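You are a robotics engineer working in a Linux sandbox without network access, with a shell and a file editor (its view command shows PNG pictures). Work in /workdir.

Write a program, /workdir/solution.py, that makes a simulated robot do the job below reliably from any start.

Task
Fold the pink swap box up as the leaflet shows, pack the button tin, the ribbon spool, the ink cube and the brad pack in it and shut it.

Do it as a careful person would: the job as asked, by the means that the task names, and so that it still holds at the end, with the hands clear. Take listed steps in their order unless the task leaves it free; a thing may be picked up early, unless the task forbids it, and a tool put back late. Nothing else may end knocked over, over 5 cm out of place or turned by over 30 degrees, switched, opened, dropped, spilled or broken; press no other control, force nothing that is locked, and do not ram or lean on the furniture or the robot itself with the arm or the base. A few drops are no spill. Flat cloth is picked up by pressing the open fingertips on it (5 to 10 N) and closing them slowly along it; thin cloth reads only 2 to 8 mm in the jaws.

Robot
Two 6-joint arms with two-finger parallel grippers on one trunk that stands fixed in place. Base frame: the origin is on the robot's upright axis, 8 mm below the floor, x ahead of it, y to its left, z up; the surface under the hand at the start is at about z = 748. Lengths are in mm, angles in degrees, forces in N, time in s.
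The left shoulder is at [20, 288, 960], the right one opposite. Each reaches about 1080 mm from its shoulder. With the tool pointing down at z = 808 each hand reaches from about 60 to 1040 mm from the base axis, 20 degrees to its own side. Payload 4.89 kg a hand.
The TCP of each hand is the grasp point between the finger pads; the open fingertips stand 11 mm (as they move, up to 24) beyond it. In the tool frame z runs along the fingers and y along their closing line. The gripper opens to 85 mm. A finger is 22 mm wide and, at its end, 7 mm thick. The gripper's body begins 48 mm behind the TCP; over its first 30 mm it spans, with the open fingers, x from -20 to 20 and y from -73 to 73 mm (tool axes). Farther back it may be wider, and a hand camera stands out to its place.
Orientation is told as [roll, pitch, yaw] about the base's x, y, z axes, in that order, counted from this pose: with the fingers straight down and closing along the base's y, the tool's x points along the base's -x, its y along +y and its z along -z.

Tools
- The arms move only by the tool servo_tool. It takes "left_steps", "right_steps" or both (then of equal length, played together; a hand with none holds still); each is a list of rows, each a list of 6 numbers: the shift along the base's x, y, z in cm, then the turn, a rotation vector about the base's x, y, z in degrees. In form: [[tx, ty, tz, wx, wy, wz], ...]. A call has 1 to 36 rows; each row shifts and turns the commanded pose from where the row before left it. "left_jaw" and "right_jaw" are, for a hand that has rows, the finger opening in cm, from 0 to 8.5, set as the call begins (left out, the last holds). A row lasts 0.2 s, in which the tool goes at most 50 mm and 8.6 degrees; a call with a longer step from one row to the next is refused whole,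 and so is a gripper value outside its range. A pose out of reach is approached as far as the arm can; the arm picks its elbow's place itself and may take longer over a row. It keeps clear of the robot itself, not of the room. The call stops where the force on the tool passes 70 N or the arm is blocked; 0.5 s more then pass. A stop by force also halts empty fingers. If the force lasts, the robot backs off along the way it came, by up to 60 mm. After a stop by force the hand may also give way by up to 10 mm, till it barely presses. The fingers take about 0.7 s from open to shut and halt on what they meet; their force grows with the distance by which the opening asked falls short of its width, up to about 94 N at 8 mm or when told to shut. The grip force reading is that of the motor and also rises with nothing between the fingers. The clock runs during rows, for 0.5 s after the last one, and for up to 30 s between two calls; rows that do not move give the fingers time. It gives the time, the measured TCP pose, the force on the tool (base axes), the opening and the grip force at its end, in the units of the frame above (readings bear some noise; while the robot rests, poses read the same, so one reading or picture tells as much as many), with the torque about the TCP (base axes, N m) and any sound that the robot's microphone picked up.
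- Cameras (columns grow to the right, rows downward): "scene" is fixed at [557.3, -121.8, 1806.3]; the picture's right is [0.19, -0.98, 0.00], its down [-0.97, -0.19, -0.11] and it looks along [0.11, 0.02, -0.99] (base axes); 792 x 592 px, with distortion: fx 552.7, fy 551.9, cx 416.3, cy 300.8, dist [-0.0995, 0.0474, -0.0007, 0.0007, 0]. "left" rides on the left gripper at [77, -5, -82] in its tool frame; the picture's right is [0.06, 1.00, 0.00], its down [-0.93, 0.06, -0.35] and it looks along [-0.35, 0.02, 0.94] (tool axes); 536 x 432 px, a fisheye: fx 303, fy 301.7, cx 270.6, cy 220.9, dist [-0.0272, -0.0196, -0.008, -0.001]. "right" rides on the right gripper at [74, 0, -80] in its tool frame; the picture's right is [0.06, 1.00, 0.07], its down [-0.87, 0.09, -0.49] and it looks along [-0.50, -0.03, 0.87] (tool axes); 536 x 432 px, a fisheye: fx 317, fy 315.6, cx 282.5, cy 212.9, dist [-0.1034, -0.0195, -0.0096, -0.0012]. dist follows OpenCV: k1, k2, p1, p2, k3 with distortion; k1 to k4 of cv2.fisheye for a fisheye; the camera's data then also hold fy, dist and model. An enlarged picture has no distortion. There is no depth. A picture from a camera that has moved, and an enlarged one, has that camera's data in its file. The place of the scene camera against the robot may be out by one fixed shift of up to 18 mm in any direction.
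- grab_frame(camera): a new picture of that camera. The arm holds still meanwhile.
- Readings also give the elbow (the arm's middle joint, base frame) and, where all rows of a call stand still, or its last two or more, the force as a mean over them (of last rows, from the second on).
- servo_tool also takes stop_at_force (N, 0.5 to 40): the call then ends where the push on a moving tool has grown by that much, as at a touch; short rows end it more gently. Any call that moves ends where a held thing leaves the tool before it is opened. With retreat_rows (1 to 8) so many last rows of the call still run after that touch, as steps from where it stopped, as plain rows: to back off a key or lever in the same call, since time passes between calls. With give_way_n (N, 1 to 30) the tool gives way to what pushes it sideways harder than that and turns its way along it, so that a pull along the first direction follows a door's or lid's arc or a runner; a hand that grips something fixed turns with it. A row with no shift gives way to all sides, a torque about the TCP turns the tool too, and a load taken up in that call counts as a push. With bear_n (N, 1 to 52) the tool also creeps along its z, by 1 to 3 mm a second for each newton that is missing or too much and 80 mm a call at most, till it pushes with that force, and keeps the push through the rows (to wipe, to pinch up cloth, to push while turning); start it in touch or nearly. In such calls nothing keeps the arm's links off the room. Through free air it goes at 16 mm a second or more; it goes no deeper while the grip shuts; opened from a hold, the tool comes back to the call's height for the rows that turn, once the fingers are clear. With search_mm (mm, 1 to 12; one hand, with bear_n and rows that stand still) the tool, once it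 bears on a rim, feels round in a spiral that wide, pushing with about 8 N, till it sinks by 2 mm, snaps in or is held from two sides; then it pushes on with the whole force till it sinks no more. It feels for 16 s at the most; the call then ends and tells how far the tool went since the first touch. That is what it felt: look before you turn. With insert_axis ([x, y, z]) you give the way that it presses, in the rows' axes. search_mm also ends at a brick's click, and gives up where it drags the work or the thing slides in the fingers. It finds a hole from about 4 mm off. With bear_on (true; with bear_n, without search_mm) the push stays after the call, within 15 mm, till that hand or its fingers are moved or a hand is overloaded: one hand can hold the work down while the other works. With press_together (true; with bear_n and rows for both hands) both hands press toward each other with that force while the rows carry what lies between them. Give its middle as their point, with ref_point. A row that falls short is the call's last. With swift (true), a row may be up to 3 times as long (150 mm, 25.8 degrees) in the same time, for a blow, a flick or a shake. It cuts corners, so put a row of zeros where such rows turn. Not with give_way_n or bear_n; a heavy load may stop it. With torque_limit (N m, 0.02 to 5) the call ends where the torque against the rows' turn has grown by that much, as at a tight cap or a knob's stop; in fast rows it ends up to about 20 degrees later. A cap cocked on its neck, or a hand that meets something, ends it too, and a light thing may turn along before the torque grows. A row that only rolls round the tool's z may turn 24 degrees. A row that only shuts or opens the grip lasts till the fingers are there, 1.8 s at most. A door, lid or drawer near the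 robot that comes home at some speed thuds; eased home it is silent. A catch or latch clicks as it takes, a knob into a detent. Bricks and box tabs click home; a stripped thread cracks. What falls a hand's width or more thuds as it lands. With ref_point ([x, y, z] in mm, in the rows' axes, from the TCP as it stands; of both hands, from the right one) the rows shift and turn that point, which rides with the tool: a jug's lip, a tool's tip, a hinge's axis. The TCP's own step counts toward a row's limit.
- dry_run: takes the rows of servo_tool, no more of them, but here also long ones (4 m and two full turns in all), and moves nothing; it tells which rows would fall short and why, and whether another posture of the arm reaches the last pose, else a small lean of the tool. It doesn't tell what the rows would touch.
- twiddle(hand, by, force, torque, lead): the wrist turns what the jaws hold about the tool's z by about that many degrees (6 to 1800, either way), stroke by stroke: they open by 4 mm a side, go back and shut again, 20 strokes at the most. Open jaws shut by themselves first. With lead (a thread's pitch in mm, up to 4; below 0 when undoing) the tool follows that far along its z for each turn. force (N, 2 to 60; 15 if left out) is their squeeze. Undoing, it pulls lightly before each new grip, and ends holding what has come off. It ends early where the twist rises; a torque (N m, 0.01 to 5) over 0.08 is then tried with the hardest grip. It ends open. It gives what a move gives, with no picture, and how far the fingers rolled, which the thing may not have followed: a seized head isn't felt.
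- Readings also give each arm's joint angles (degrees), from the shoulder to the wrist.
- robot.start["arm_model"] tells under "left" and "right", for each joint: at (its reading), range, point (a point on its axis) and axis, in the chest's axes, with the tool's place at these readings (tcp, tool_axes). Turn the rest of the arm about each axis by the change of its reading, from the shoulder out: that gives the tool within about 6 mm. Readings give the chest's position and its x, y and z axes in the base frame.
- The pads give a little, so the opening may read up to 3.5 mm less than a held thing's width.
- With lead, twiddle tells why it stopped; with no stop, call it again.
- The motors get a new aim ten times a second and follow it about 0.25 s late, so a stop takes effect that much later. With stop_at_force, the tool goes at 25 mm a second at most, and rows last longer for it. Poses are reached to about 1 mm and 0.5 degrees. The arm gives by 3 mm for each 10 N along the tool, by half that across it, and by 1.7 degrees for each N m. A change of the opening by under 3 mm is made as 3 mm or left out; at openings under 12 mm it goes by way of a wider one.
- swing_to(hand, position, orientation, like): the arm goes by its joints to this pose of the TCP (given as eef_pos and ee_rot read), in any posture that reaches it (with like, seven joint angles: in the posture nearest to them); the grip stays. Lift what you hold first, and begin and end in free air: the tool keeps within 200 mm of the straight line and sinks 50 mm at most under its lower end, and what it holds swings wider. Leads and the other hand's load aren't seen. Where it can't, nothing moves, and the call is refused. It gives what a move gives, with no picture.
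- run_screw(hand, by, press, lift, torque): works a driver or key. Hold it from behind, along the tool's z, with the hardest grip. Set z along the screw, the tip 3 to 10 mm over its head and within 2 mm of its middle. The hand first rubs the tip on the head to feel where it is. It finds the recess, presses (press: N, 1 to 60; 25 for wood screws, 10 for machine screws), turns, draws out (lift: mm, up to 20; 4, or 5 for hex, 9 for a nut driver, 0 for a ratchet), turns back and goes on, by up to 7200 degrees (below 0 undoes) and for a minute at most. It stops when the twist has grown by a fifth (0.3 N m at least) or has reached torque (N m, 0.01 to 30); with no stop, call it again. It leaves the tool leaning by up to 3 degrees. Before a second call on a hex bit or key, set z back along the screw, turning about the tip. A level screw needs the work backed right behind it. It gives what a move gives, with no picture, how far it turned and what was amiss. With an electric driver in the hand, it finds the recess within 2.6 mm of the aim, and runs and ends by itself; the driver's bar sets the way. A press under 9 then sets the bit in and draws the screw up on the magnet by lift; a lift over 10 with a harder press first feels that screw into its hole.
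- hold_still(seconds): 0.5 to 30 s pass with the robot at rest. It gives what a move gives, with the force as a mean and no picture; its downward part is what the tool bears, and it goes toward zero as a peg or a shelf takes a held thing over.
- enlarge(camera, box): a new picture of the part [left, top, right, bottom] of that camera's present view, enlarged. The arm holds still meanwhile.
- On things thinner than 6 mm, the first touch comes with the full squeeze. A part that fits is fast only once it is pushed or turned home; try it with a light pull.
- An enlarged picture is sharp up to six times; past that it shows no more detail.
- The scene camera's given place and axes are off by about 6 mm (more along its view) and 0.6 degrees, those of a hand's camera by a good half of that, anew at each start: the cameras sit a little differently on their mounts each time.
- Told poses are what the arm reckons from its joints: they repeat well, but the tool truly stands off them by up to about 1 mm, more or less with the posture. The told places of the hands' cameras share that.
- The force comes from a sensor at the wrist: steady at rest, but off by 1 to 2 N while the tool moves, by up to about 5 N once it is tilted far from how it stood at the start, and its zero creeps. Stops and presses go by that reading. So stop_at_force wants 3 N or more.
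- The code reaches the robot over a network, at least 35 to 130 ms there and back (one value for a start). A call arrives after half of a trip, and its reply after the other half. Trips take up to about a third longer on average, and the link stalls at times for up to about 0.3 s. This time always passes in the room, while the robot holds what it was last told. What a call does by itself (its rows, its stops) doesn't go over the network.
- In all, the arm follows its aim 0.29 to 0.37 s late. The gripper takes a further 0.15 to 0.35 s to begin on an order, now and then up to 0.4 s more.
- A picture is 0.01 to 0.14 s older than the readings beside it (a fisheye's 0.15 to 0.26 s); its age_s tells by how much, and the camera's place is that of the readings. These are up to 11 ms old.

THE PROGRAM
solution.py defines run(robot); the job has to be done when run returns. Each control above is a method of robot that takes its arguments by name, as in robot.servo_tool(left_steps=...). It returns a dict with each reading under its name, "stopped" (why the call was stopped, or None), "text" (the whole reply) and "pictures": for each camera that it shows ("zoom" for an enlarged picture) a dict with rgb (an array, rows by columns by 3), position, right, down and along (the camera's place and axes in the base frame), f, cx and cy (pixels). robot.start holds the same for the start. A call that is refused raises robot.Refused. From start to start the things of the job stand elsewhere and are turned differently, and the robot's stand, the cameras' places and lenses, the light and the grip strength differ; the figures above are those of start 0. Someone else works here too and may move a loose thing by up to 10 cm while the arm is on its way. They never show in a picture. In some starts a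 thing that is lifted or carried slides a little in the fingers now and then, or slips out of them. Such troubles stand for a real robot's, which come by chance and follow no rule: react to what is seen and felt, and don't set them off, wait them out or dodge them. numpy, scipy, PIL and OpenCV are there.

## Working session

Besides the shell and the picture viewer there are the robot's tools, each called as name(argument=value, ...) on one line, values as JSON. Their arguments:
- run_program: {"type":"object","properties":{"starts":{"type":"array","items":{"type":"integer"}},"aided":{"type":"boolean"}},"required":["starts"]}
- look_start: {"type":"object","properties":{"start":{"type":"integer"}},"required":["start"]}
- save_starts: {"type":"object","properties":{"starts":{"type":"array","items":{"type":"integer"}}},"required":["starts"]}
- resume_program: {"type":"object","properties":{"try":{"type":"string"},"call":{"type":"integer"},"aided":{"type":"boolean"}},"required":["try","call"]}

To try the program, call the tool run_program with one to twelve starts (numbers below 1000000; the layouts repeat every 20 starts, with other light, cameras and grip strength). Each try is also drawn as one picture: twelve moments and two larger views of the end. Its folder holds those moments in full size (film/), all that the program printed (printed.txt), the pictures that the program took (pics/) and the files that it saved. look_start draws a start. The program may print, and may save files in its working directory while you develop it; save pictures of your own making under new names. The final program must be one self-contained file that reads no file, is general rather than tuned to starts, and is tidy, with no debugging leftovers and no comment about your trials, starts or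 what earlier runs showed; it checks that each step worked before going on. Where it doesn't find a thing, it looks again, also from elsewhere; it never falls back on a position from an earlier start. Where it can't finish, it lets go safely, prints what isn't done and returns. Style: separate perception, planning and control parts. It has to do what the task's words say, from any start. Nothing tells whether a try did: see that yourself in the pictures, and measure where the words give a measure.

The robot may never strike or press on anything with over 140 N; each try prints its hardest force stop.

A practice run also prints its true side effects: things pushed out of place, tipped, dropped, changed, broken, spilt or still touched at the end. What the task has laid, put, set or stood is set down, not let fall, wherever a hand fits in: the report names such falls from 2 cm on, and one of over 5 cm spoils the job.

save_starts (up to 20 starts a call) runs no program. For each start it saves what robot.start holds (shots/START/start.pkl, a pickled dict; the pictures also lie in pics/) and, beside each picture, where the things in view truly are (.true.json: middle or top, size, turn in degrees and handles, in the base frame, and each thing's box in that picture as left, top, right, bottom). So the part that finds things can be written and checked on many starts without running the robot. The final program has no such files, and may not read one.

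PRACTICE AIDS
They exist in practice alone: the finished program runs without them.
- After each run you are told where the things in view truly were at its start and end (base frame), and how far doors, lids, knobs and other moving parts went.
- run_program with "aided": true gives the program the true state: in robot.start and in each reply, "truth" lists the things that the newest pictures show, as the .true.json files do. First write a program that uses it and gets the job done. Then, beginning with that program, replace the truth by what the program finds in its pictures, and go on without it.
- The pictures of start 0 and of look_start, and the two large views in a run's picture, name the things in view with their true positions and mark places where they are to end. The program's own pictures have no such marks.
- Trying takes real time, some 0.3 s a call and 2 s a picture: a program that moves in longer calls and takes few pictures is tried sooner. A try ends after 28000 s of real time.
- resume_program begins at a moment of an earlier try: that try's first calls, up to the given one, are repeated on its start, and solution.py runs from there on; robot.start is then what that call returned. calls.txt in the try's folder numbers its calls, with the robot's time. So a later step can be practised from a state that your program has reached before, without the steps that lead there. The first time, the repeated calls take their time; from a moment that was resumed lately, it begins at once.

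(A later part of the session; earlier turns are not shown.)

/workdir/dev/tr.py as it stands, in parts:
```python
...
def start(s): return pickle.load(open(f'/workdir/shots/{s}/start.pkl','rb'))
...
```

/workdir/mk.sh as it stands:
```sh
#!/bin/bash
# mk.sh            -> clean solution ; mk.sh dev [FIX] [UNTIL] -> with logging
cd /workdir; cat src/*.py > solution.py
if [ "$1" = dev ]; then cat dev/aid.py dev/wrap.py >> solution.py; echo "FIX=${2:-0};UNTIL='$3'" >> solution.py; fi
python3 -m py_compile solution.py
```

```bash
cd /workdir && sed -n 120,178p src/30_routes.py && sed -n 380,402p src/30_routes.py && cat > solution.py <<'E'
def run(robot):
    print(robot.start["text"][:1500])
E
```

```text
def front_raise_routes(box):
    floor = box.hinge("front wall") @ shift(z=-CARD / 2)
    over = [(53.5, 74), (30.5, 86), (2.5, 90), (-21.5, 84), (-35.5, 70), (-40.5, 56)]
    for hand in (1, -1):
        route, finger = walk_route(floor, 104.0, 42.0, 8.0, hand)
        arc = [finger(*point) for point in ((93.5, 14), (86.5, 28), (76.5, 48))]
        roll = [finger(*point, level=True) for point in over]
        yield {**route,
               "raise": Leg(arc + roll, 42.0, 12.0, 4.0, 3.0),
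               "leave": Leg(roll[-2:0:-1] + [finger(70, 80, level=True), finger(75, 125, level=True)],
                            42.0, 22.0)}


def front_lock_routes(box):
    """Roll the wall top and the inner wall over the ears, and clasp them with the tabs over their slots.

    If these have been creased before, the outer finger has to stand the wall up and keep it so.
    The tabs would wedge on the base under a plain squeeze, so the hand rocks to lift them on.
    """
    def astride(out, height, lean=0.0, gap=0.0):
        return touch(box.hinge("front wall"), (out, aside, height - CARD / 2), tilt(lean) @ ACROSS,
                     (0, gap / 2, 0), gap)

    def spot(wall, over):
        top = min(97, max(over / 2, over - 10))
        out, height = box.folded(dict(zip(FRONT, (wall, top, over - top)))).reach("inner wall", 35)
        return out + CARD / 2 * sin(wall + over), height - 0.5

    def clasping(over, lean):
        out, height = spot(90, over)
        gap = (1 - out) / cos(lean) + 30 * max(-sin(lean), 0)
        return Leg([astride(out + 1, height, lean, gap)] * 2, gap)

    for aside in (-30, 30):
        bends, gap = ((45, 42), (60, 55), (75, 70), (88, 85), (90, 100), (90, 112)), 52.0
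        if box.folds["front wall"] > 80:
            bends = bends[-1:]
            near = Leg([above(astride(*spot(*bends[0]), 20, 52), 110)], 52.0)
        elif box.folds["inner wall"] < 30:
            out = 45 + max(box.reach("inner wall")[0], 0)
            near = Leg([astride(out, height, 20, 52) for height in (135, 78)], 52.0)
        else:
            way, bends, gap = ((-5, 145), (-5, 76), (-51, 75)), bends[3:4] * 2 + bends[3:], 43.0
            near = Leg([astride(*point, 32, 70) for point in way], 70.0, 15.0)
        rock = zip(np.linspace(-9, -4, 11), np.clip(np.linspace(-13, 13, 11), -9, 8))
        yield {"near": near,
               "roll": Leg([astride(*spot(*bend), 20, gap) for bend in bends], gap, 10.0),
               "turn": clasping(132, 6),
               "clasp": clasping(150, -8),
               "rock": Leg([astride(out, 24, lean) for out, lean in rock] + [astride(-3.3, 23)], 0.0),
               "squeeze": Leg([astride(-3.3, 23)] * 2, 0.0),
               "ease": Leg([astride(-3.3, 23)] * 5, 9.0),
               "open": Leg([astride(out, 23) for out in (-3.3, -3.3, -3.3, -12, -20)], OPEN),
               "leave": Leg([astride(-20, 135)], OPEN, 25.0)}


def back_routes(box):
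def base_holds(box, bearings=range(0, 360, 45)):
    """Poses in which shut fingertips stand on the base, leaning toward one of the bearings."""
    grid = itertools.product((-42, 0, 42), (-36, 0, 36), (18, 28, 38), bearings, range(0, 360, 90))
    return np.array([touch(box.pose, (x, y, CARD + sin(lean) * (THICKNESS if roll % 180 else HALF_WIDTH)),
                           turn(Z, toward) @ tilt(lean) @ turn(Z, roll))
                     for x, y, lean, toward, roll in grid])


def tab_press(box, hold):
    """A hold on the base, moved so that the fingers' lowest edge stands on one end of the wall top."""
    local = inverse(box.pose) @ hold
    tip, along = carry(local, fingertip(0) * Z), local[:3, 2]
    edge = tip + (tip[2] - CARD) * (along[2] * along - Z) / (1 - along[2] ** 2)
    return box.pose @ shift(*((-66 * np.sign(along[0]), -76.5, 53.2) - edge)) @ local


def wall_holds(box):
    """Poses in which the end of the shut fingers bears on the front wall's outer top edge."""
    grid = itertools.product((-20, 0, 20), (36, 42), (0, 180))
    return np.array([touch(box.pose, (x, -83, 53), turn(Z, -90) @ tilt(lean) @ ACROSS, (0, -2, 0))
                     @ turn(Z, roll) for x, lean, roll in grid])
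```

resume_program(try="132_start496", call=187)

```text
start 496: the program ran to its end; ended at 337 s after 0 calls; force stops 1, the hardest at 70 N; side effects: swap is still touched; swap front is still touched; swap inner is still touched; picture: runs/133_start496/film.png
truly, at the start (base frame, mm): pink swap box middle [544.0, -21.0, 746.0], turned 28.0 degrees; button tin middle [603.0, -308.0, 760.0], turned 95.0 degrees; pink swap box inside top [544.0, -20.0, 747.0], turned 28.0 degrees; ribbon spool middle [573.0, -399.0, 760.0], turned 170.0 degrees; ink cube middle [519.0, -333.0, 759.0], turned 42.0 degrees; brad pack middle [638.0, -360.0, 758.0], turned -157.0 degrees; pink swap box right side middle [647.0, 34.0, 746.0], turned to -0.0 degrees (shut 90.0, open 0.0); pink swap box right back ear middle [596.0, 128.0, 746.0], turned to 0.0 degrees (shut 90.0, open 0.0); pink swap box right front ear middle [698.0, -60.0, 746.0], turned to -0.0 degrees (shut 90.0, open 0.0); pink swap box back wall middle [493.0, 73.0, 746.0], turned to -0.0 degrees (shut 90.0, open 0.0); pink swap box front wall middle [595.0, -115.0, 746.0], turned to -0.0 degrees (shut 90.0, open 0.0); pink swap box right lid wing middle [537.0, 215.0, 746.0], turned to 0.0 degrees (shut 90.0, open 0.0); supplies board middle [598.0, -340.0, 747.0], turned -145.0 degrees; pink swap box wall top middle [609.0, -140.0, 746.0], turned to -0.0 degrees (shut 90.0, open 0.0); pink swap box inner wall middle [622.0, -165.0, 746.0], turned to 0.0 degrees (shut 90.0, open 0.0); pink swap box lid middle [445.0, 162.0, 746.0], turned to -0.0 degrees (shut 90.0, open 0.0)
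truly, at the end (base frame, mm): pink swap box middle [548.0, 9.0, 747.0], turned 28.0 degrees; button tin middle [603.0, -308.0, 760.0], turned 95.0 degrees; pink swap box inside top [547.0, 11.0, 749.0], turned 28.0 degrees; ribbon spool middle [573.0, -399.0, 760.0], turned 170.0 degrees; ink cube middle [519.0, -333.0, 759.0], turned 42.0 degrees; brad pack middle [638.0, -360.0, 758.0], turned -157.0 degrees; pink swap box wall top middle [585.0, -60.0, 798.0], turned to 61.4 degrees (shut 90.0, open 0.0); pink swap box inner wall middle [583.0, -57.0, 774.0], turned to 118.2 degrees (shut 90.0, open 0.0); pink swap box left front ear middle [530.0, -89.0, 771.0], turned to 89.9 degrees (shut 90.0, open 0.0); pink swap box front wall middle [586.0, -63.0, 771.0], turned to 90.4 degrees (shut 90.0, open 0.0); pink swap box right back ear middle [566.0, 110.0, 773.0], turned to 86.2 degrees (shut 90.0, open 0.0); pink swap box back wall middle [497.0, 104.0, 748.0], turned to -1.3 degrees (shut 90.0, open 0.0); pink swap box right side middle [629.0, 52.0, 772.0], turned to 90.0 degrees (shut 90.0, open 0.0); pink swap box left back ear middle [455.0, 49.0, 773.0], turned to 88.7 degrees (shut 90.0, open 0.0); pink swap box right front ear middle [639.0, -31.0, 771.0], turned to 89.9 degrees (shut 90.0, open 0.0); pink swap box left side middle [467.0, -34.0, 772.0], turned to 90.0 degrees (shut 90.0, open 0.0)
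truly, parts that move: pink swap box right side turns from 90 (shut) to 0 (open) degrees: -0 at the start, -0 to 159 on the way, 90 at the end; pink swap box right back ear turns from 90 (shut) to 0 (open) degrees: 0 at the start, -72.6 to 148.6 on the way, 86.2 at the end; pink swap box right front ear turns from 90 (shut) to 0 (open) degrees: -0 at the start, -72.6 to 147.9 on the way, 89.9 at the end; pink swap box back wall turns from 90 (shut) to 0 (open) degrees: -0 at the start, -1.3 to -0 on the way, -1.3 at the end; pink swap box front wall turns from 90 (shut) to 0 (open) degrees: -0 at the start, -0 to 90.5 on the way, 90.4 at the end; pink swap box right lid wing turns from 90 (shut) to 0 (open) degrees: 0 at the start, 0 to 0 on the way, 0 at the end; pink swap box wall top turns from 90 (shut) to 0 (open) degrees: -0 at the start, -0 to 98.3 on the way, 61.4 at the end; pink swap box inner wall turns from 90 (shut) to 0 (open) degrees: 0 at the start, 0 to 118.2 on the way, 118.2 at the end
t: 336.6
left_eef_pos: [542.0, 43.2, 775.3]
left_ee_rot: [0.0, -27.8, -152.4]
left_ft_force: [1.1, -1.4, 2.9]
left_ft_torque: [0.21, -0.08, -0.09]
left_opening: 0.0
left_grasp_force: 78.1
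left_joint angles: [17.5, 39.4, 0.0, 93.0, 112.0, 70.7, -138.4]
left_elbow: [315.0, 332.0, 1289.0]
right_eef_pos: [557.1, -75.5, 796.7]
right_ee_rot: [1.4, 0.0, 28.0]
right_ft_force: [-2.0, -0.4, 0.1]
right_ft_torque: [-0.2, -0.32, 0.07]
right_opening: 9.2
right_grasp_force: 92.3
right_joint angles: [21.4, 31.1, 0.0, 105.5, 136.5, 88.6, -6.6]
right_elbow: [262.1, -334.1, 1324.1]
right joints allow a turn about the tool's z of: [180.0, -160.0]
chest position: [-0.0, -0.1, 960.0]
chest axes: [[1.0, 0.0, 0.0], [0.0, 1.0, 0.0], [0.0, 0.0, 1.0]]
stops so far: 1, the hardest at 70 N
stopped in row 10 (right hand): the force on the tool passed its limit at 70 N (the readings are from after the stop); the commanded pose is now the measured one
```

```bash
cd /workdir && ./mk.sh && cmp solution.py dev/solution_131.py && echo same && tail -15 solution.py && grep -n -E "open\(|print\(|pickle|\.save|imwrite|truth" solution.py
```

```text
same
        self.rig.follow(helper, tuck, "leave")


def run(robot):
    """Do the steps in their order; whatever stops them, let go and tell what is left undone."""
    job = Job(robot)
    steps_left = list(job.steps())
    try:
        while steps_left:
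            job.attempt(steps_left[0][1])
            steps_left.pop(0)
        print("The box is folded, packed and shut.")
    except Exception as trouble:
        job.rig.withdraw(job.bench.table)
        print(f"Stopped: {trouble}. Not done: " + "; ".join(name for name, _ in steps_left) + ".")
2521:        print("The box is folded, packed and shut.")
2524:        print(f"Stopped: {trouble}. Not done: " + "; ".join(name for name, _ in steps_left) + ".")
```

run_program(starts=[510,511,512,513,514,515,516,517,518,519])

```text
start 510: the program ran to its end; ended at 835 s after 467 calls; force stops 0; side effects: none; picture: runs/134_start510/film.png
truly, at the start (base frame, mm): pink swap box middle [596.0, -17.0, 732.0], turned -74.0 degrees; button tin middle [644.0, -278.0, 745.0], turned 26.0 degrees; pink swap box inside top [598.0, -17.0, 733.0], turned -74.0 degrees; ribbon spool middle [657.0, -419.0, 746.0], turned -134.0 degrees; ink cube middle [597.0, -359.0, 745.0], turned 159.0 degrees; brad pack middle [688.0, -353.0, 745.0], turned -136.0 degrees; pink swap box left back ear middle [666.0, 124.0, 732.0], turned to 0.0 degrees (shut 90.0, open 0.0); pink swap box back wall middle [699.0, 12.0, 732.0], turned to -0.0 degrees (shut 90.0, open 0.0); pink swap box left side middle [564.0, 95.0, 732.0], turned to 0.0 degrees (shut 90.0, open 0.0); pink swap box left lid wing middle [770.0, 143.0, 732.0], turned to 0.0 degrees (shut 90.0, open 0.0); pink swap box lid middle [796.0, 40.0, 732.0], turned to 0.0 degrees (shut 90.0, open 0.0); pink swap box right back ear middle [730.0, -100.0, 732.0], turned to 0.0 degrees (shut 90.0, open 0.0); pink swap box left front ear middle [461.0, 65.0, 732.0], turned to -0.0 degrees (shut 90.0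, open 0.0); pink swap box front wall middle [493.0, -47.0, 732.0], turned to -0.0 degrees (shut 90.0, open 0.0); pink swap box right side middle [628.0, -130.0, 732.0], turned to 0.0 degrees (shut 90.0, open 0.0); pink swap box wall top middle [466.0, -54.0, 732.0], turned to -0.0 degrees (shut 90.0, open 0.0)
truly, at the end (base frame, mm): pink swap box middle [561.0, -56.0, 732.0], turned 73.0 degrees; button tin middle [579.0, -91.0, 742.0], turned 40.0 degrees; pink swap box inside top [559.0, -56.0, 733.0], turned 73.0 degrees; ribbon spool middle [514.0, -76.0, 744.0], turned 179.0 degrees; ink cube middle [594.0, -30.0, 743.0], turned 162.0 degrees; brad pack middle [532.0, -12.0, 743.0], turned 162.0 degrees; pink swap box right back ear middle [504.0, 27.0, 757.0], turned to 89.5 degrees (shut 90.0, open 0.0); pink swap box left lid wing middle [532.0, -136.0, 760.0], turned to 97.0 degrees (shut 90.0, open 0.0); pink swap box left side middle [535.0, -144.0, 757.0], turned to 90.4 degrees (shut 90.0, open 0.0); pink swap box left back ear middle [468.0, -95.0, 757.0], turned to 89.5 degrees (shut 90.0, open 0.0); pink swap box right lid wing middle [581.0, 26.0, 760.0], turned to 96.4 degrees (shut 90.0, open 0.0); pink swap box back wall middle [482.0, -33.0, 757.0], turned to 87.6 degrees (shut 90.0, open 0.0); pink swap box right side middle [587.0, 31.0, 757.0], turned to 90.0 degrees (shut 90.0, open 0.0); pink swap box lid middle [554.0, -54.0, 779.0], turned to 94.5 degrees (shut 90.0, open 0.0); pink swap box wall top middle [636.0, -79.0, 782.0], turned to 92.2 degrees (shut 90.0, open 0.0); pink swap box right front ear middle [654.0, -19.0, 757.0], turned to 89.6 degrees (shut 90.0, open 0.0)
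truly, parts that move: pink swap box left back ear turns from 90 (shut) to 0 (open) degrees: 0 at the start, -74.7 to 150.8 on the way, 89.5 at the end; pink swap box back wall turns from 90 (shut) to 0 (open) degrees: -0 at the start, -0.2 to 90.5 on the way, 87.6 at the end; pink swap box left side turns from 90 (shut) to 0 (open) degrees: 0 at the start, 0 to 159.7 on the way, 90.4 at the end; pink swap box left lid wing turns from 90 (shut) to 0 (open) degrees: 0 at the start, 0 to 165.9 on the way, 97 at the end; pink swap box lid turns from 90 (shut) to 0 (open) degrees: 0 at the start, 0 to 94.5 on the way, 94.5 at the end; pink swap box right back ear turns from 90 (shut) to 0 (open) degrees: 0 at the start, -72.7 to 150.1 on the way, 89.5 at the end; pink swap box left front ear turns from 90 (shut) to 0 (open) degrees: -0 at the start, -74.7 to 148.4 on the way, 89.6 at the end; pink swap box front wall turns from 90 (shut) to 0 (open) degrees: -0 at the start, -0 to 90.5 on the way, 89.4 at the end
The box is folded, packed and shut.

start 511: the program ran to its end; ended at 747 s after 413 calls; force stops 0; side effects: none; picture: runs/134_start511/film.png
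truly, at the start (base frame, mm): pink swap box middle [519.0, -1.0, 741.0], turned -144.0 degrees; button tin middle [454.0, -421.0, 756.0], turned 32.0 degrees; pink swap box inside top [520.0, -3.0, 743.0], turned -144.0 degrees; ribbon spool middle [414.0, -314.0, 757.0], turned -10.0 degrees; ink cube middle [474.0, -344.0, 756.0], turned 52.0 degrees; brad pack middle [390.0, -367.0, 755.0], turned -16.0 degrees; pink swap box back wall middle [581.0, -88.0, 741.0], turned to -0.0 degrees (shut 90.0, open 0.0); pink swap box right back ear middle [486.0, -155.0, 741.0], turned to 0.0 degrees (shut 90.0, open 0.0); pink swap box left back ear middle [675.0, -20.0, 741.0], turned to 0.0 degrees (shut 90.0, open 0.0); pink swap box right side middle [424.0, -69.0, 741.0], turned to 0.0 degrees (shut 90.0, open 0.0); pink swap box lid middle [640.0, -171.0, 741.0], turned to 0.0 degrees (shut 90.0, open 0.0); pink swap box left side middle [614.0, 67.0, 741.0], turned to 0.0 degrees (shut 90.0, open 0.0); pink swap box right lid wing middle [556.0, -235.0, 741.0], turned to 0.0 degrees (shut 90.0, open 0.0); pink swap box left lid wing middle [728.0, -111.0, 741.0], turned to 0.0 degrees (shut 90.0, open 0.0); pink swap box front wall middle [457.0, 86.0, 741.0], turned to -0.0 degrees (shut 90.0, open 0.0); pink swap box wall top middle [440.0, 109.0, 741.0], turned to -0.0 degrees (shut 90.0, open 0.0)
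truly, at the end (base frame, mm): pink swap box middle [532.0, -7.0, 741.0], turned -114.0 degrees; button tin middle [519.0, 31.0, 752.0], turned 37.0 degrees; pink swap box inside top [534.0, -7.0, 743.0], turned -114.0 degrees; ribbon spool middle [581.0, 4.0, 753.0], turned 26.0 degrees; ink cube middle [491.0, -26.0, 752.0], turned 66.0 degrees; brad pack middle [552.0, -55.0, 752.0], turned -24.0 degrees; pink swap box wall top middle [460.0, 25.0, 791.0], turned to 87.4 degrees (shut 90.0, open 0.0); pink swap box right side middle [495.0, -90.0, 766.0], turned to 91.4 degrees (shut 90.0, open 0.0); pink swap box right lid wing middle [501.0, -86.0, 769.0], turned to 96.0 degrees (shut 90.0, open 0.0); pink swap box front wall middle [457.0, 27.0, 766.0], turned to 89.4 degrees (shut 90.0, open 0.0); pink swap box inner wall middle [464.0, 24.0, 767.0], turned to 91.7 degrees (shut 90.0, open 0.0); pink swap box lid flap middle [468.0, 22.0, 765.0], turned to 85.1 degrees (shut 90.0, open 0.0); pink swap box left side middle [569.0, 77.0, 766.0], turned to 90.2 degrees (shut 90.0, open 0.0); pink swap box left lid wing middle [571.0, 69.0, 769.0], turned to 96.0 degrees (shut 90.0, open 0.0); pink swap box lid middle [538.0, -9.0, 788.0], turned to 94.6 degrees (shut 90.0, open 0.0); pink swap box right back ear middle [578.0, -96.0, 766.0], turned to 89.5 degrees (shut 90.0, open 0.0)
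truly, parts that move: pink swap box back wall turns from 90 (shut) to 0 (open) degrees: -0 at the start, -0.5 to 90.5 on the way, 87.7 at the end; pink swap box right back ear turns from 90 (shut) to 0 (open) degrees: 0 at the start, -73.8 to 151.1 on the way, 89.5 at the end; pink swap box left back ear turns from 90 (shut) to 0 (open) degrees: 0 at the start, -74 to 148.8 on the way, 89.5 at the end; pink swap box right side turns from 90 (shut) to 0 (open) degrees: 0 at the start, 0 to 159.4 on the way, 91.4 at the end; pink swap box lid turns from 90 (shut) to 0 (open) degrees: 0 at the start, 0 to 94.6 on the way, 94.6 at the end; pink swap box left side turns from 90 (shut) to 0 (open) degrees: 0 at the start, 0 to 159.5 on the way, 90.2 at the end; pink swap box right lid wing turns from 90 (shut) to 0 (open) degrees: 0 at the start, 0 to 165.5 on the way, 96 at the end; pink swap box left lid wing turns from 90 (shut) to 0 (open) degrees: 0 at the start, 0 to 166.2 on the way, 96 at the end
The box is folded, packed and shut.

start 512: the program ran to its end; ended at 796 s after 442 calls; force stops 1, the hardest at 70 N; side effects: none; picture: runs/134_start512/film.png
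truly, at the start (base frame, mm): pink swap box middle [610.0, -37.0, 743.0], turned -87.0 degrees; button tin middle [682.0, -399.0, 756.0], turned -26.0 degrees; pink swap box inside top [612.0, -37.0, 744.0], turned -87.0 degrees; ribbon spool middle [803.0, -363.0, 757.0], turned 121.0 degrees; ink cube middle [704.0, -343.0, 757.0], turned -49.0 degrees; brad pack middle [735.0, -432.0, 756.0], turned -123.0 degrees; pink swap box left side middle [604.0, 80.0, 743.0], turned to 0.0 degrees (shut 90.0, open 0.0); pink swap box left front ear middle [496.0, 73.0, 743.0], turned to -0.0 degrees (shut 90.0, open 0.0); pink swap box front wall middle [504.0, -43.0, 743.0], turned to -0.0 degrees (shut 90.0, open 0.0); pink swap box wall top middle [475.0, -44.0, 743.0], turned to -0.0 degrees (shut 90.0, open 0.0); pink swap box inner wall middle [448.0, -46.0, 743.0], turned to -0.0 degrees (shut 90.0, open 0.0); pink swap box left back ear middle [710.0, 86.0, 743.0], turned to 0.0 degrees (shut 90.0, open 0.0); pink swap box back wall middle [717.0, -31.0, 743.0], turned to -0.0 degrees (shut 90.0, open 0.0); pink swap box right side middle [617.0, -153.0, 743.0], turned to 0.0 degrees (shut 90.0, open 0.0); pink swap box right front ear middle [510.0, -159.0, 743.0], turned to -0.0 degrees (shut 90.0, open 0.0); supplies board middle [744.0, -390.0, 744.0], turned 147.0 degrees
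truly, at the end (base frame, mm): pink swap box middle [599.0, -132.0, 743.0], turned 155.0 degrees; button tin middle [636.0, -121.0, 753.0], turned -53.0 degrees; pink swap box inside top [598.0, -133.0, 744.0], turned 155.0 degrees; ribbon spool middle [610.0, -179.0, 755.0], turned 125.0 degrees; ink cube middle [577.0, -95.0, 754.0], turned -26.0 degrees; brad pack middle [549.0, -151.0, 753.0], turned -116.0 degrees; pink swap box right back ear middle [508.0, -175.0, 767.0], turned to 89.5 degrees (shut 90.0, open 0.0); pink swap box wall top middle [632.0, -61.0, 793.0], turned to 92.6 degrees (shut 90.0, open 0.0); pink swap box back wall middle [563.0, -206.0, 768.0], turned to 87.7 degrees (shut 90.0, open 0.0); pink swap box right side middle [516.0, -93.0, 768.0], turned to 91.4 degrees (shut 90.0, open 0.0); pink swap box right lid wing middle [520.0, -99.0, 770.0], turned to 96.6 degrees (shut 90.0, open 0.0); pink swap box lid middle [595.0, -138.0, 790.0], turned to 94.7 degrees (shut 90.0, open 0.0); pink swap box front wall middle [634.0, -58.0, 768.0], turned to 89.5 degrees (shut 90.0, open 0.0); pink swap box inner wall middle [631.0, -64.0, 768.0], turned to 86.5 degrees (shut 90.0, open 0.0); pink swap box lid flap middle [629.0, -68.0, 766.0], turned to 85.0 degrees (shut 90.0, open 0.0); pink swap box left back ear middle [622.0, -230.0, 767.0], turned to 89.5 degrees (shut 90.0, open 0.0)
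truly, parts that move: pink swap box left side turns from 90 (shut) to 0 (open) degrees: 0 at the start, 0 to 160 on the way, 91 at the end; pink swap box left front ear turns from 90 (shut) to 0 (open) degrees: -0 at the start, -75.7 to 149 on the way, 89.6 at the end; pink swap box front wall turns from 90 (shut) to 0 (open) degrees: -0 at the start, -0 to 90.7 on the way, 89.5 at the end; pink swap box wall top turns from 90 (shut) to 0 (open) degrees: -0 at the start, -0 to 97.8 on the way, 92.6 at the end; pink swap box inner wall turns from 90 (shut) to 0 (open) degrees: -0 at the start, -0.2 to 112.2 on the way, 86.5 at the end; pink swap box left back ear turns from 90 (shut) to 0 (open) degrees: 0 at the start, -75.6 to 151.2 on the way, 89.5 at the end; pink swap box back wall turns from 90 (shut) to 0 (open) degrees: -0 at the start, -0 to 90.4 on the way, 87.7 at the end; pink swap box right side turns from 90 (shut) to 0 (open) degrees: 0 at the start, 0 to 159.8 on the way, 91.4 at the end
The box is folded, packed and shut.

start 513: the program ran to its end; ended at 978 s after 550 calls; force stops 0; side effects: none; picture: runs/134_start513/film.png
truly, at the start (base frame, mm): pink swap box middle [486.0, 154.0, 751.0], turned -81.0 degrees; button tin middle [634.0, -194.0, 765.0], turned 137.0 degrees; pink swap box inside top [488.0, 154.0, 753.0], turned -81.0 degrees; ribbon spool middle [616.0, -89.0, 766.0], turned 23.0 degrees; ink cube middle [666.0, -134.0, 765.0], turned 141.0 degrees; brad pack middle [576.0, -155.0, 765.0], turned -14.0 degrees; pink swap box left back ear middle [573.0, 285.0, 751.0], turned to 0.0 degrees (shut 90.0, open 0.0); pink swap box back wall middle [592.0, 170.0, 751.0], turned to -0.0 degrees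 (shut 90.0, open 0.0); pink swap box left side middle [468.0, 269.0, 751.0], turned to 0.0 degrees (shut 90.0, open 0.0); pink swap box left lid wing middle [679.0, 292.0, 751.0], turned to 0.0 degrees (shut 90.0, open 0.0); pink swap box lid middle [692.0, 186.0, 751.0], turned to 0.0 degrees (shut 90.0, open 0.0); pink swap box right back ear middle [609.0, 55.0, 751.0], turned to 0.0 degrees (shut 90.0, open 0.0); supplies board middle [628.0, -142.0, 753.0], turned 38.0 degrees; pink swap box left front ear middle [362.0, 252.0, 751.0], turned to -0.0 degrees (shut 90.0, open 0.0); pink swap box right side middle [504.0, 39.0, 751.0], turned to 0.0 degrees (shut 90.0, open 0.0); pink swap box front wall middle [381.0, 137.0, 751.0], turned to -0.0 degrees (shut 90.0, open 0.0)
truly, at the end (base frame, mm): pink swap box middle [538.0, 132.0, 751.0], turned -64.0 degrees; button tin middle [501.0, 146.0, 762.0], turned 162.0 degrees; pink swap box inside top [540.0, 133.0, 753.0], turned -64.0 degrees; ribbon spool middle [557.0, 176.0, 763.0], turned 19.0 degrees; ink cube middle [526.0, 86.0, 762.0], turned 116.0 degrees; brad pack middle [586.0, 116.0, 762.0], turned 26.0 degrees; pink swap box wall top middle [467.0, 98.0, 801.0], turned to 90.0 degrees (shut 90.0, open 0.0); pink swap box right front ear middle [495.0, 42.0, 776.0], turned to 89.6 degrees (shut 90.0, open 0.0); pink swap box left side middle [498.0, 214.0, 776.0], turned to 90.1 degrees (shut 90.0, open 0.0); pink swap box left lid wing middle [505.0, 210.0, 779.0], turned to 96.8 degrees (shut 90.0, open 0.0); pink swap box front wall middle [464.0, 96.0, 776.0], turned to 89.4 degrees (shut 90.0, open 0.0); pink swap box inner wall middle [471.0, 99.0, 776.0], turned to 89.2 degrees (shut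 90.0, open 0.0); pink swap box lid flap middle [475.0, 101.0, 775.0], turned to 85.2 degrees (shut 90.0, open 0.0); pink swap box right side middle [578.0, 49.0, 776.0], turned to 90.0 degrees (shut 90.0, open 0.0); pink swap box right lid wing middle [579.0, 57.0, 779.0], turned to 94.7 degrees (shut 90.0, open 0.0); pink swap box lid middle [544.0, 135.0, 798.0], turned to 94.5 degrees (shut 90.0, open 0.0)
truly, parts that move: pink swap box left back ear turns from 90 (shut) to 0 (open) degrees: 0 at the start, -73.9 to 151.9 on the way, 89.5 at the end; pink swap box back wall turns from 90 (shut) to 0 (open) degrees: -0 at the start, -0.7 to 88.6 on the way, 87.6 at the end; pink swap box left side turns from 90 (shut) to 0 (open) degrees: 0 at the start, 0 to 159.4 on the way, 90.1 at the end; pink swap box left lid wing turns from 90 (shut) to 0 (open) degrees: 0 at the start, 0 to 165.7 on the way, 96.8 at the end; pink swap box lid turns from 90 (shut) to 0 (open) degrees: 0 at the start, -0.1 to 94.5 on the way, 94.5 at the end; pink swap box right back ear turns from 90 (shut) to 0 (open) degrees: 0 at the start, -73.2 to 154.6 on the way, 89.5 at the end; pink swap box left front ear turns from 90 (shut) to 0 (open) degrees: -0 at the start, -73.9 to 154.7 on the way, 89.6 at the end; pink swap box right side turns from 90 (shut) to 0 (open) degrees: 0 at the start, 0 to 159.2 on the way, 90 at the end
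The box is folded, packed and shut.

start 514: the program ran to its end; ended at 871 s after 460 calls; force stops 0; side effects: none; picture: runs/134_start514/film.png
truly, at the start (base frame, mm): pink swap box middle [503.0, -179.0, 750.0], turned -55.0 degrees; button tin middle [374.0, -430.0, 765.0], turned 73.0 degrees; pink swap box inside top [505.0, -178.0, 752.0], turned -55.0 degrees; ribbon spool middle [415.0, -574.0, 765.0], turned -76.0 degrees; ink cube middle [342.0, -563.0, 765.0], turned 160.0 degrees; brad pack middle [440.0, -466.0, 764.0], turned 127.0 degrees; pink swap box left side middle [437.0, -83.0, 750.0], turned to 0.0 degrees (shut 90.0, open 0.0); pink swap box left back ear middle [525.0, -23.0, 750.0], turned to 0.0 degrees (shut 90.0, open 0.0); supplies board middle [405.0, -509.0, 752.0], turned -108.0 degrees; pink swap box back wall middle [591.0, -118.0, 750.0], turned to -0.0 degrees (shut 90.0, open 0.0); pink swap box left front ear middle [349.0, -144.0, 750.0], turned to -0.0 degrees (shut 90.0, open 0.0); pink swap box left lid wing middle [617.0, 28.0, 750.0], turned to 0.0 degrees (shut 90.0, open 0.0); pink swap box front wall middle [416.0, -240.0, 750.0], turned to -0.0 degrees (shut 90.0, open 0.0); pink swap box right front ear middle [481.0, -336.0, 750.0], turned to -0.0 degrees (shut 90.0, open 0.0); pink swap box lid middle [675.0, -61.0, 750.0], turned to 0.0 degrees (shut 90.0, open 0.0); pink swap box wall top middle [392.0, -256.0, 750.0], turned to -0.0 degrees (shut 90.0, open 0.0)
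truly, at the end (base frame, mm): pink swap box middle [568.0, -156.0, 750.0], turned -147.0 degrees; button tin middle [578.0, -119.0, 762.0], turned 43.0 degrees; pink swap box inside top [569.0, -158.0, 752.0], turned -147.0 degrees; ribbon spool middle [615.0, -170.0, 762.0], turned -72.0 degrees; ink cube middle [524.0, -152.0, 762.0], turned 124.0 degrees; brad pack middle [562.0, -208.0, 761.0], turned 123.0 degrees; pink swap box wall top middle [525.0, -90.0, 800.0], turned to 90.6 degrees (shut 90.0, open 0.0); pink swap box right lid wing middle [499.0, -206.0, 778.0], turned to 96.8 degrees (shut 90.0, open 0.0); pink swap box right side middle [492.0, -206.0, 776.0], turned to 91.4 degrees (shut 90.0, open 0.0); pink swap box front wall middle [523.0, -88.0, 776.0], turned to 89.4 degrees (shut 90.0, open 0.0); pink swap box inner wall middle [527.0, -94.0, 776.0], turned to 88.6 degrees (shut 90.0, open 0.0); pink swap box lid flap middle [530.0, -98.0, 773.0], turned to 84.9 degrees (shut 90.0, open 0.0); pink swap box right back ear middle [558.0, -256.0, 775.0], turned to 89.5 degrees (shut 90.0, open 0.0); pink swap box lid middle [572.0, -162.0, 797.0], turned to 94.8 degrees (shut 90.0, open 0.0); pink swap box back wall middle [613.0, -226.0, 776.0], turned to 87.7 degrees (shut 90.0, open 0.0); pink swap box left lid wing middle [642.0, -113.0, 778.0], turned to 93.3 degrees (shut 90.0, open 0.0)
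truly, parts that move: pink swap box left side turns from 90 (shut) to 0 (open) degrees: 0 at the start, 0 to 159.3 on the way, 90 at the end; pink swap box left back ear turns from 90 (shut) to 0 (open) degrees: 0 at the start, -73.3 to 151.7 on the way, 89.5 at the end; pink swap box back wall turns from 90 (shut) to 0 (open) degrees: -0 at the start, -0.5 to 90.5 on the way, 87.7 at the end; pink swap box left front ear turns from 90 (shut) to 0 (open) degrees: -0 at the start, -73.4 to 148.3 on the way, 89.6 at the end; pink swap box left lid wing turns from 90 (shut) to 0 (open) degrees: 0 at the start, 0 to 161.9 on the way, 93.3 at the end; pink swap box front wall turns from 90 (shut) to 0 (open) degrees: -0 at the start, -0 to 90.5 on the way, 89.4 at the end; pink swap box right front ear turns from 90 (shut) to 0 (open) degrees: -0 at the start, -73.8 to 150.6 on the way, 89.6 at the end; pink swap box lid turns from 90 (shut) to 0 (open) degrees: 0 at the start, 0 to 94.8 on the way, 94.8 at the end
The box is folded, packed and shut.

start 515: the program ran to its end; ended at 789 s after 429 calls; force stops 0; side effects: none; picture: runs/134_start515/film.png
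truly, at the start (base frame, mm): pink swap box middle [671.0, 24.0, 739.0], turned 20.0 degrees; button tin middle [696.0, -286.0, 753.0], turned 78.0 degrees; pink swap box inside top [670.0, 26.0, 740.0], turned 20.0 degrees; ribbon spool middle [559.0, -368.0, 753.0], turned 149.0 degrees; ink cube middle [594.0, -253.0, 753.0], turned -5.0 degrees; brad pack middle [646.0, -361.0, 752.0], turned -37.0 degrees; pink swap box back wall middle [635.0, 125.0, 739.0], turned to -0.0 degrees (shut 90.0, open 0.0); pink swap box left side middle [561.0, -15.0, 739.0], turned to 0.0 degrees (shut 90.0, open 0.0); pink swap box left back ear middle [526.0, 85.0, 739.0], turned to 0.0 degrees (shut 90.0, open 0.0); pink swap box right side middle [781.0, 63.0, 739.0], turned to 0.0 degrees (shut 90.0, open 0.0); pink swap box right back ear middle [745.0, 163.0, 739.0], turned to 0.0 degrees (shut 90.0, open 0.0); pink swap box front wall middle [707.0, -76.0, 739.0], turned to -0.0 degrees (shut 90.0, open 0.0); pink swap box lid middle [601.0, 220.0, 739.0], turned to 0.0 degrees (shut 90.0, open 0.0); pink swap box wall top middle [716.0, -103.0, 739.0], turned to -0.0 degrees (shut 90.0, open 0.0); pink swap box left front ear middle [597.0, -116.0, 739.0], turned to -0.0 degrees (shut 90.0, open 0.0); pink swap box left lid wing middle [500.0, 188.0, 739.0], turned to 0.0 degrees (shut 90.0, open 0.0)
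truly, at the end (base frame, mm): pink swap box middle [682.0, 39.0, 739.0], turned -26.0 degrees; button tin middle [644.0, 27.0, 750.0], turned 82.0 degrees; pink swap box inside top [683.0, 40.0, 740.0], turned -26.0 degrees; ribbon spool middle [672.0, 85.0, 750.0], turned 153.0 degrees; ink cube middle [702.0, -3.0, 750.0], turned -26.0 degrees; brad pack middle [733.0, 59.0, 749.0], turned -116.0 degrees; pink swap box wall top middle [647.0, -31.0, 789.0], turned to 83.0 degrees (shut 90.0, open 0.0); pink swap box left lid wing middle [607.0, 81.0, 767.0], turned to 94.7 degrees (shut 90.0, open 0.0); pink swap box left side middle [600.0, 79.0, 764.0], turned to 91.4 degrees (shut 90.0, open 0.0); pink swap box left front ear middle [592.0, -4.0, 763.0], turned to 89.6 degrees (shut 90.0, open 0.0); pink swap box front wall middle [645.0, -34.0, 764.0], turned to 89.5 degrees (shut 90.0, open 0.0); pink swap box left back ear middle [661.0, 137.0, 763.0], turned to 89.5 degrees (shut 90.0, open 0.0); pink swap box inner wall middle [649.0, -28.0, 765.0], turned to 96.1 degrees (shut 90.0, open 0.0); pink swap box lid flap middle [651.0, -24.0, 763.0], turned to 85.3 degrees (shut 90.0, open 0.0); pink swap box lid middle [685.0, 45.0, 786.0], turned to 94.4 degrees (shut 90.0, open 0.0); pink swap box back wall middle [719.0, 113.0, 764.0], turned to 87.6 degrees (shut 90.0, open 0.0)
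truly, parts that move: pink swap box back wall turns from 90 (shut) to 0 (open) degrees: -0 at the start, -1 to 90.5 on the way, 87.6 at the end; pink swap box left side turns from 90 (shut) to 0 (open) degrees: 0 at the start, 0 to 160.2 on the way, 91.4 at the end; pink swap box left back ear turns from 90 (shut) to 0 (open) degrees: 0 at the start, -76.2 to 151.3 on the way, 89.5 at the end; pink swap box right side turns from 90 (shut) to 0 (open) degrees: 0 at the start, 0 to 158.8 on the way, 91.3 at the end; pink swap box right back ear turns from 90 (shut) to 0 (open) degrees: 0 at the start, -71.7 to 149.8 on the way, 89.5 at the end; pink swap box front wall turns from 90 (shut) to 0 (open) degrees: -0 at the start, -0 to 90.5 on the way, 89.5 at the end; pink swap box lid turns from 90 (shut) to 0 (open) degrees: 0 at the start, 0 to 94.4 on the way, 94.4 at the end; pink swap box wall top turns from 90 (shut) to 0 (open) degrees: -0 at the start, -0 to 97.9 on the way, 83 at the end
The box is folded, packed and shut.

start 516: the program ran to its end; ended at 800 s after 459 calls; force stops 0; side effects: none; picture: runs/134_start516/film.png
truly, at the start (base frame, mm): pink swap box middle [544.0, -21.0, 746.0], turned 28.0 degrees; button tin middle [603.0, -308.0, 760.0], turned 95.0 degrees; pink swap box inside top [544.0, -20.0, 747.0], turned 28.0 degrees; ribbon spool middle [573.0, -399.0, 760.0], turned 170.0 degrees; ink cube middle [519.0, -333.0, 759.0], turned 42.0 degrees; brad pack middle [638.0, -360.0, 758.0], turned -157.0 degrees; pink swap box front wall middle [595.0, -115.0, 746.0], turned to -0.0 degrees (shut 90.0, open 0.0); pink swap box right side middle [647.0, 34.0, 746.0], turned to -0.0 degrees (shut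 90.0, open 0.0); pink swap box back wall middle [493.0, 73.0, 746.0], turned to -0.0 degrees (shut 90.0, open 0.0); pink swap box wall top middle [609.0, -140.0, 746.0], turned to -0.0 degrees (shut 90.0, open 0.0); pink swap box left side middle [442.0, -77.0, 746.0], turned to 0.0 degrees (shut 90.0, open 0.0); pink swap box right front ear middle [698.0, -60.0, 746.0], turned to -0.0 degrees (shut 90.0, open 0.0); pink swap box inner wall middle [622.0, -165.0, 746.0], turned to 0.0 degrees (shut 90.0, open 0.0); pink swap box left front ear middle [493.0, -171.0, 746.0], turned to -0.0 degrees (shut 90.0, open 0.0); pink swap box right back ear middle [596.0, 128.0, 746.0], turned to 0.0 degrees (shut 90.0, open 0.0); pink swap box left back ear middle [391.0, 16.0, 746.0], turned to 0.0 degrees (shut 90.0, open 0.0)
truly, at the end (base frame, mm): pink swap box middle [620.0, -18.0, 746.0], turned -33.0 degrees; button tin middle [580.0, -25.0, 757.0], turned 156.0 degrees; pink swap box inside top [621.0, -17.0, 747.0], turned -33.0 degrees; ribbon spool middle [611.0, 28.0, 758.0], turned 168.0 degrees; ink cube middle [633.0, -62.0, 756.0], turned 58.0 degrees; brad pack middle [669.0, -6.0, 756.0], turned -123.0 degrees; pink swap box wall top middle [578.0, -84.0, 796.0], turned to 89.2 degrees (shut 90.0, open 0.0); pink swap box left lid wing middle [551.0, 32.0, 774.0], turned to 95.7 degrees (shut 90.0, open 0.0); pink swap box left side middle [543.0, 31.0, 771.0], turned to 90.1 degrees (shut 90.0, open 0.0); pink swap box front wall middle [576.0, -87.0, 771.0], turned to 89.4 degrees (shut 90.0, open 0.0); pink swap box left back ear middle [609.0, 82.0, 771.0], turned to 89.5 degrees (shut 90.0, open 0.0); pink swap box inner wall middle [580.0, -81.0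, 771.0], turned to 89.9 degrees (shut 90.0, open 0.0); pink swap box left front ear middle [526.0, -50.0, 771.0], turned to 89.6 degrees (shut 90.0, open 0.0); pink swap box lid flap middle [583.0, -77.0, 769.0], turned to 85.2 degrees (shut 90.0, open 0.0); pink swap box lid middle [624.0, -12.0, 793.0], turned to 94.5 degrees (shut 90.0, open 0.0); pink swap box back wall middle [665.0, 52.0, 771.0], turned to 87.6 degrees (shut 90.0, open 0.0)
truly, parts that move: pink swap box front wall turns from 90 (shut) to 0 (open) degrees: -0 at the start, -0 to 90.5 on the way, 89.4 at the end; pink swap box right side turns from 90 (shut) to 0 (open) degrees: -0 at the start, -0 to 158.8 on the way, 90 at the end; pink swap box back wall turns from 90 (shut) to 0 (open) degrees: -0 at the start, -1.1 to 90.5 on the way, 87.6 at the end; pink swap box wall top turns from 90 (shut) to 0 (open) degrees: -0 at the start, -0 to 98.2 on the way, 89.2 at the end; pink swap box left side turns from 90 (shut) to 0 (open) degrees: 0 at the start, 0 to 159 on the way, 90.1 at the end; pink swap box right front ear turns from 90 (shut) to 0 (open) degrees: -0 at the start, -71.9 to 146.6 on the way, 89.6 at the end; pink swap box inner wall turns from 90 (shut) to 0 (open) degrees: 0 at the start, 0 to 110.3 on the way, 89.9 at the end; pink swap box left front ear turns from 90 (shut) to 0 (open) degrees: -0 at the start, -72.6 to 150.7 on the way, 89.6 at the end
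The box is folded, packed and shut.

start 517: the program ran to its end; ended at 807 s after 463 calls; force stops 0; side effects: none; picture: runs/134_start517/film.png
truly, at the start (base frame, mm): pink swap box middle [692.0, 353.0, 732.0], turned -30.0 degrees; button tin middle [935.0, 162.0, 746.0], turned 81.0 degrees; pink swap box inside top [693.0, 354.0, 733.0], turned -30.0 degrees; ribbon spool middle [813.0, 159.0, 746.0], turned -156.0 degrees; ink cube middle [865.0, 202.0, 745.0], turned -155.0 degrees; brad pack middle [885.0, 105.0, 745.0], turned 69.0 degrees; pink swap box left side middle [591.0, 411.0, 732.0], turned to 0.0 degrees (shut 90.0, open 0.0); pink swap box left back ear middle [644.0, 503.0, 732.0], turned to 0.0 degrees (shut 90.0, open 0.0); pink swap box back wall middle [745.0, 445.0, 732.0], turned to -0.0 degrees (shut 90.0, open 0.0); pink swap box left lid wing middle [706.0, 589.0, 732.0], turned to 0.0 degrees (shut 90.0, open 0.0); pink swap box left front ear middle [537.0, 318.0, 732.0], turned to -0.0 degrees (shut 90.0, open 0.0); pink swap box lid middle [796.0, 533.0, 732.0], turned to 0.0 degrees (shut 90.0, open 0.0); pink swap box front wall middle [639.0, 260.0, 732.0], turned to -0.0 degrees (shut 90.0, open 0.0); pink swap box wall top middle [625.0, 236.0, 732.0], turned to -0.0 degrees (shut 90.0, open 0.0); pink swap box right side middle [793.0, 294.0, 732.0], turned to 0.0 degrees (shut 90.0, open 0.0); pink swap box right back ear middle [846.0, 387.0, 732.0], turned to 0.0 degrees (shut 90.0, open 0.0)
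truly, at the end (base frame, mm): pink swap box middle [643.0, 327.0, 732.0], turned -31.0 degrees; button tin middle [605.0, 322.0, 743.0], turned 80.0 degrees; pink swap box inside top [644.0, 329.0, 733.0], turned -31.0 degrees; ribbon spool middle [633.0, 373.0, 743.0], turned -157.0 degrees; ink cube middle [655.0, 284.0, 742.0], turned -122.0 degrees; brad pack middle [691.0, 341.0, 743.0], turned 59.0 degrees; pink swap box wall top middle [603.0, 260.0, 781.0], turned to 93.3 degrees (shut 90.0, open 0.0); pink swap box left lid wing middle [572.0, 375.0, 760.0], turned to 94.2 degrees (shut 90.0, open 0.0); pink swap box left side middle [565.0, 375.0, 757.0], turned to 89.9 degrees (shut 90.0, open 0.0); pink swap box front wall middle [601.0, 257.0, 757.0], turned to 89.4 degrees (shut 90.0, open 0.0); pink swap box right front ear middle [656.0, 228.0, 756.0], turned to 89.6 degrees (shut 90.0, open 0.0); pink swap box inner wall middle [605.0, 263.0, 757.0], turned to 85.9 degrees (shut 90.0, open 0.0); pink swap box lid flap middle [607.0, 267.0, 756.0], turned to 85.6 degrees (shut 90.0, open 0.0); pink swap box lid middle [647.0, 333.0, 779.0], turned to 94.1 degrees (shut 90.0, open 0.0); pink swap box left back ear middle [629.0, 427.0, 757.0], turned to 89.5 degrees (shut 90.0, open 0.0); pink swap box right lid wing middle [719.0, 287.0, 760.0], turned to 94.8 degrees (shut 90.0, open 0.0)
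truly, parts that move: pink swap box left side turns from 90 (shut) to 0 (open) degrees: 0 at the start, 0 to 158.8 on the way, 89.9 at the end; pink swap box left back ear turns from 90 (shut) to 0 (open) degrees: 0 at the start, -71.7 to 151.6 on the way, 89.5 at the end; pink swap box back wall turns from 90 (shut) to 0 (open) degrees: -0 at the start, -1 to 90.5 on the way, 87.6 at the end; pink swap box left lid wing turns from 90 (shut) to 0 (open) degrees: 0 at the start, 0 to 163.2 on the way, 94.2 at the end; pink swap box left front ear turns from 90 (shut) to 0 (open) degrees: -0 at the start, -71.8 to 150.2 on the way, 89.6 at the end; pink swap box lid turns from 90 (shut) to 0 (open) degrees: 0 at the start, 0 to 94.1 on the way, 94.1 at the end; pink swap box front wall turns from 90 (shut) to 0 (open) degrees: -0 at the start, -0 to 90.5 on the way, 89.4 at the end; pink swap box wall top turns from 90 (shut) to 0 (open) degrees: -0 at the start, -0.4 to 98.1 on the way, 93.3 at the end
The box is folded, packed and shut.

start 518: the program ran to its end; ended at 784 s after 448 calls; force stops 0; side effects: none; picture: runs/134_start518/film.png
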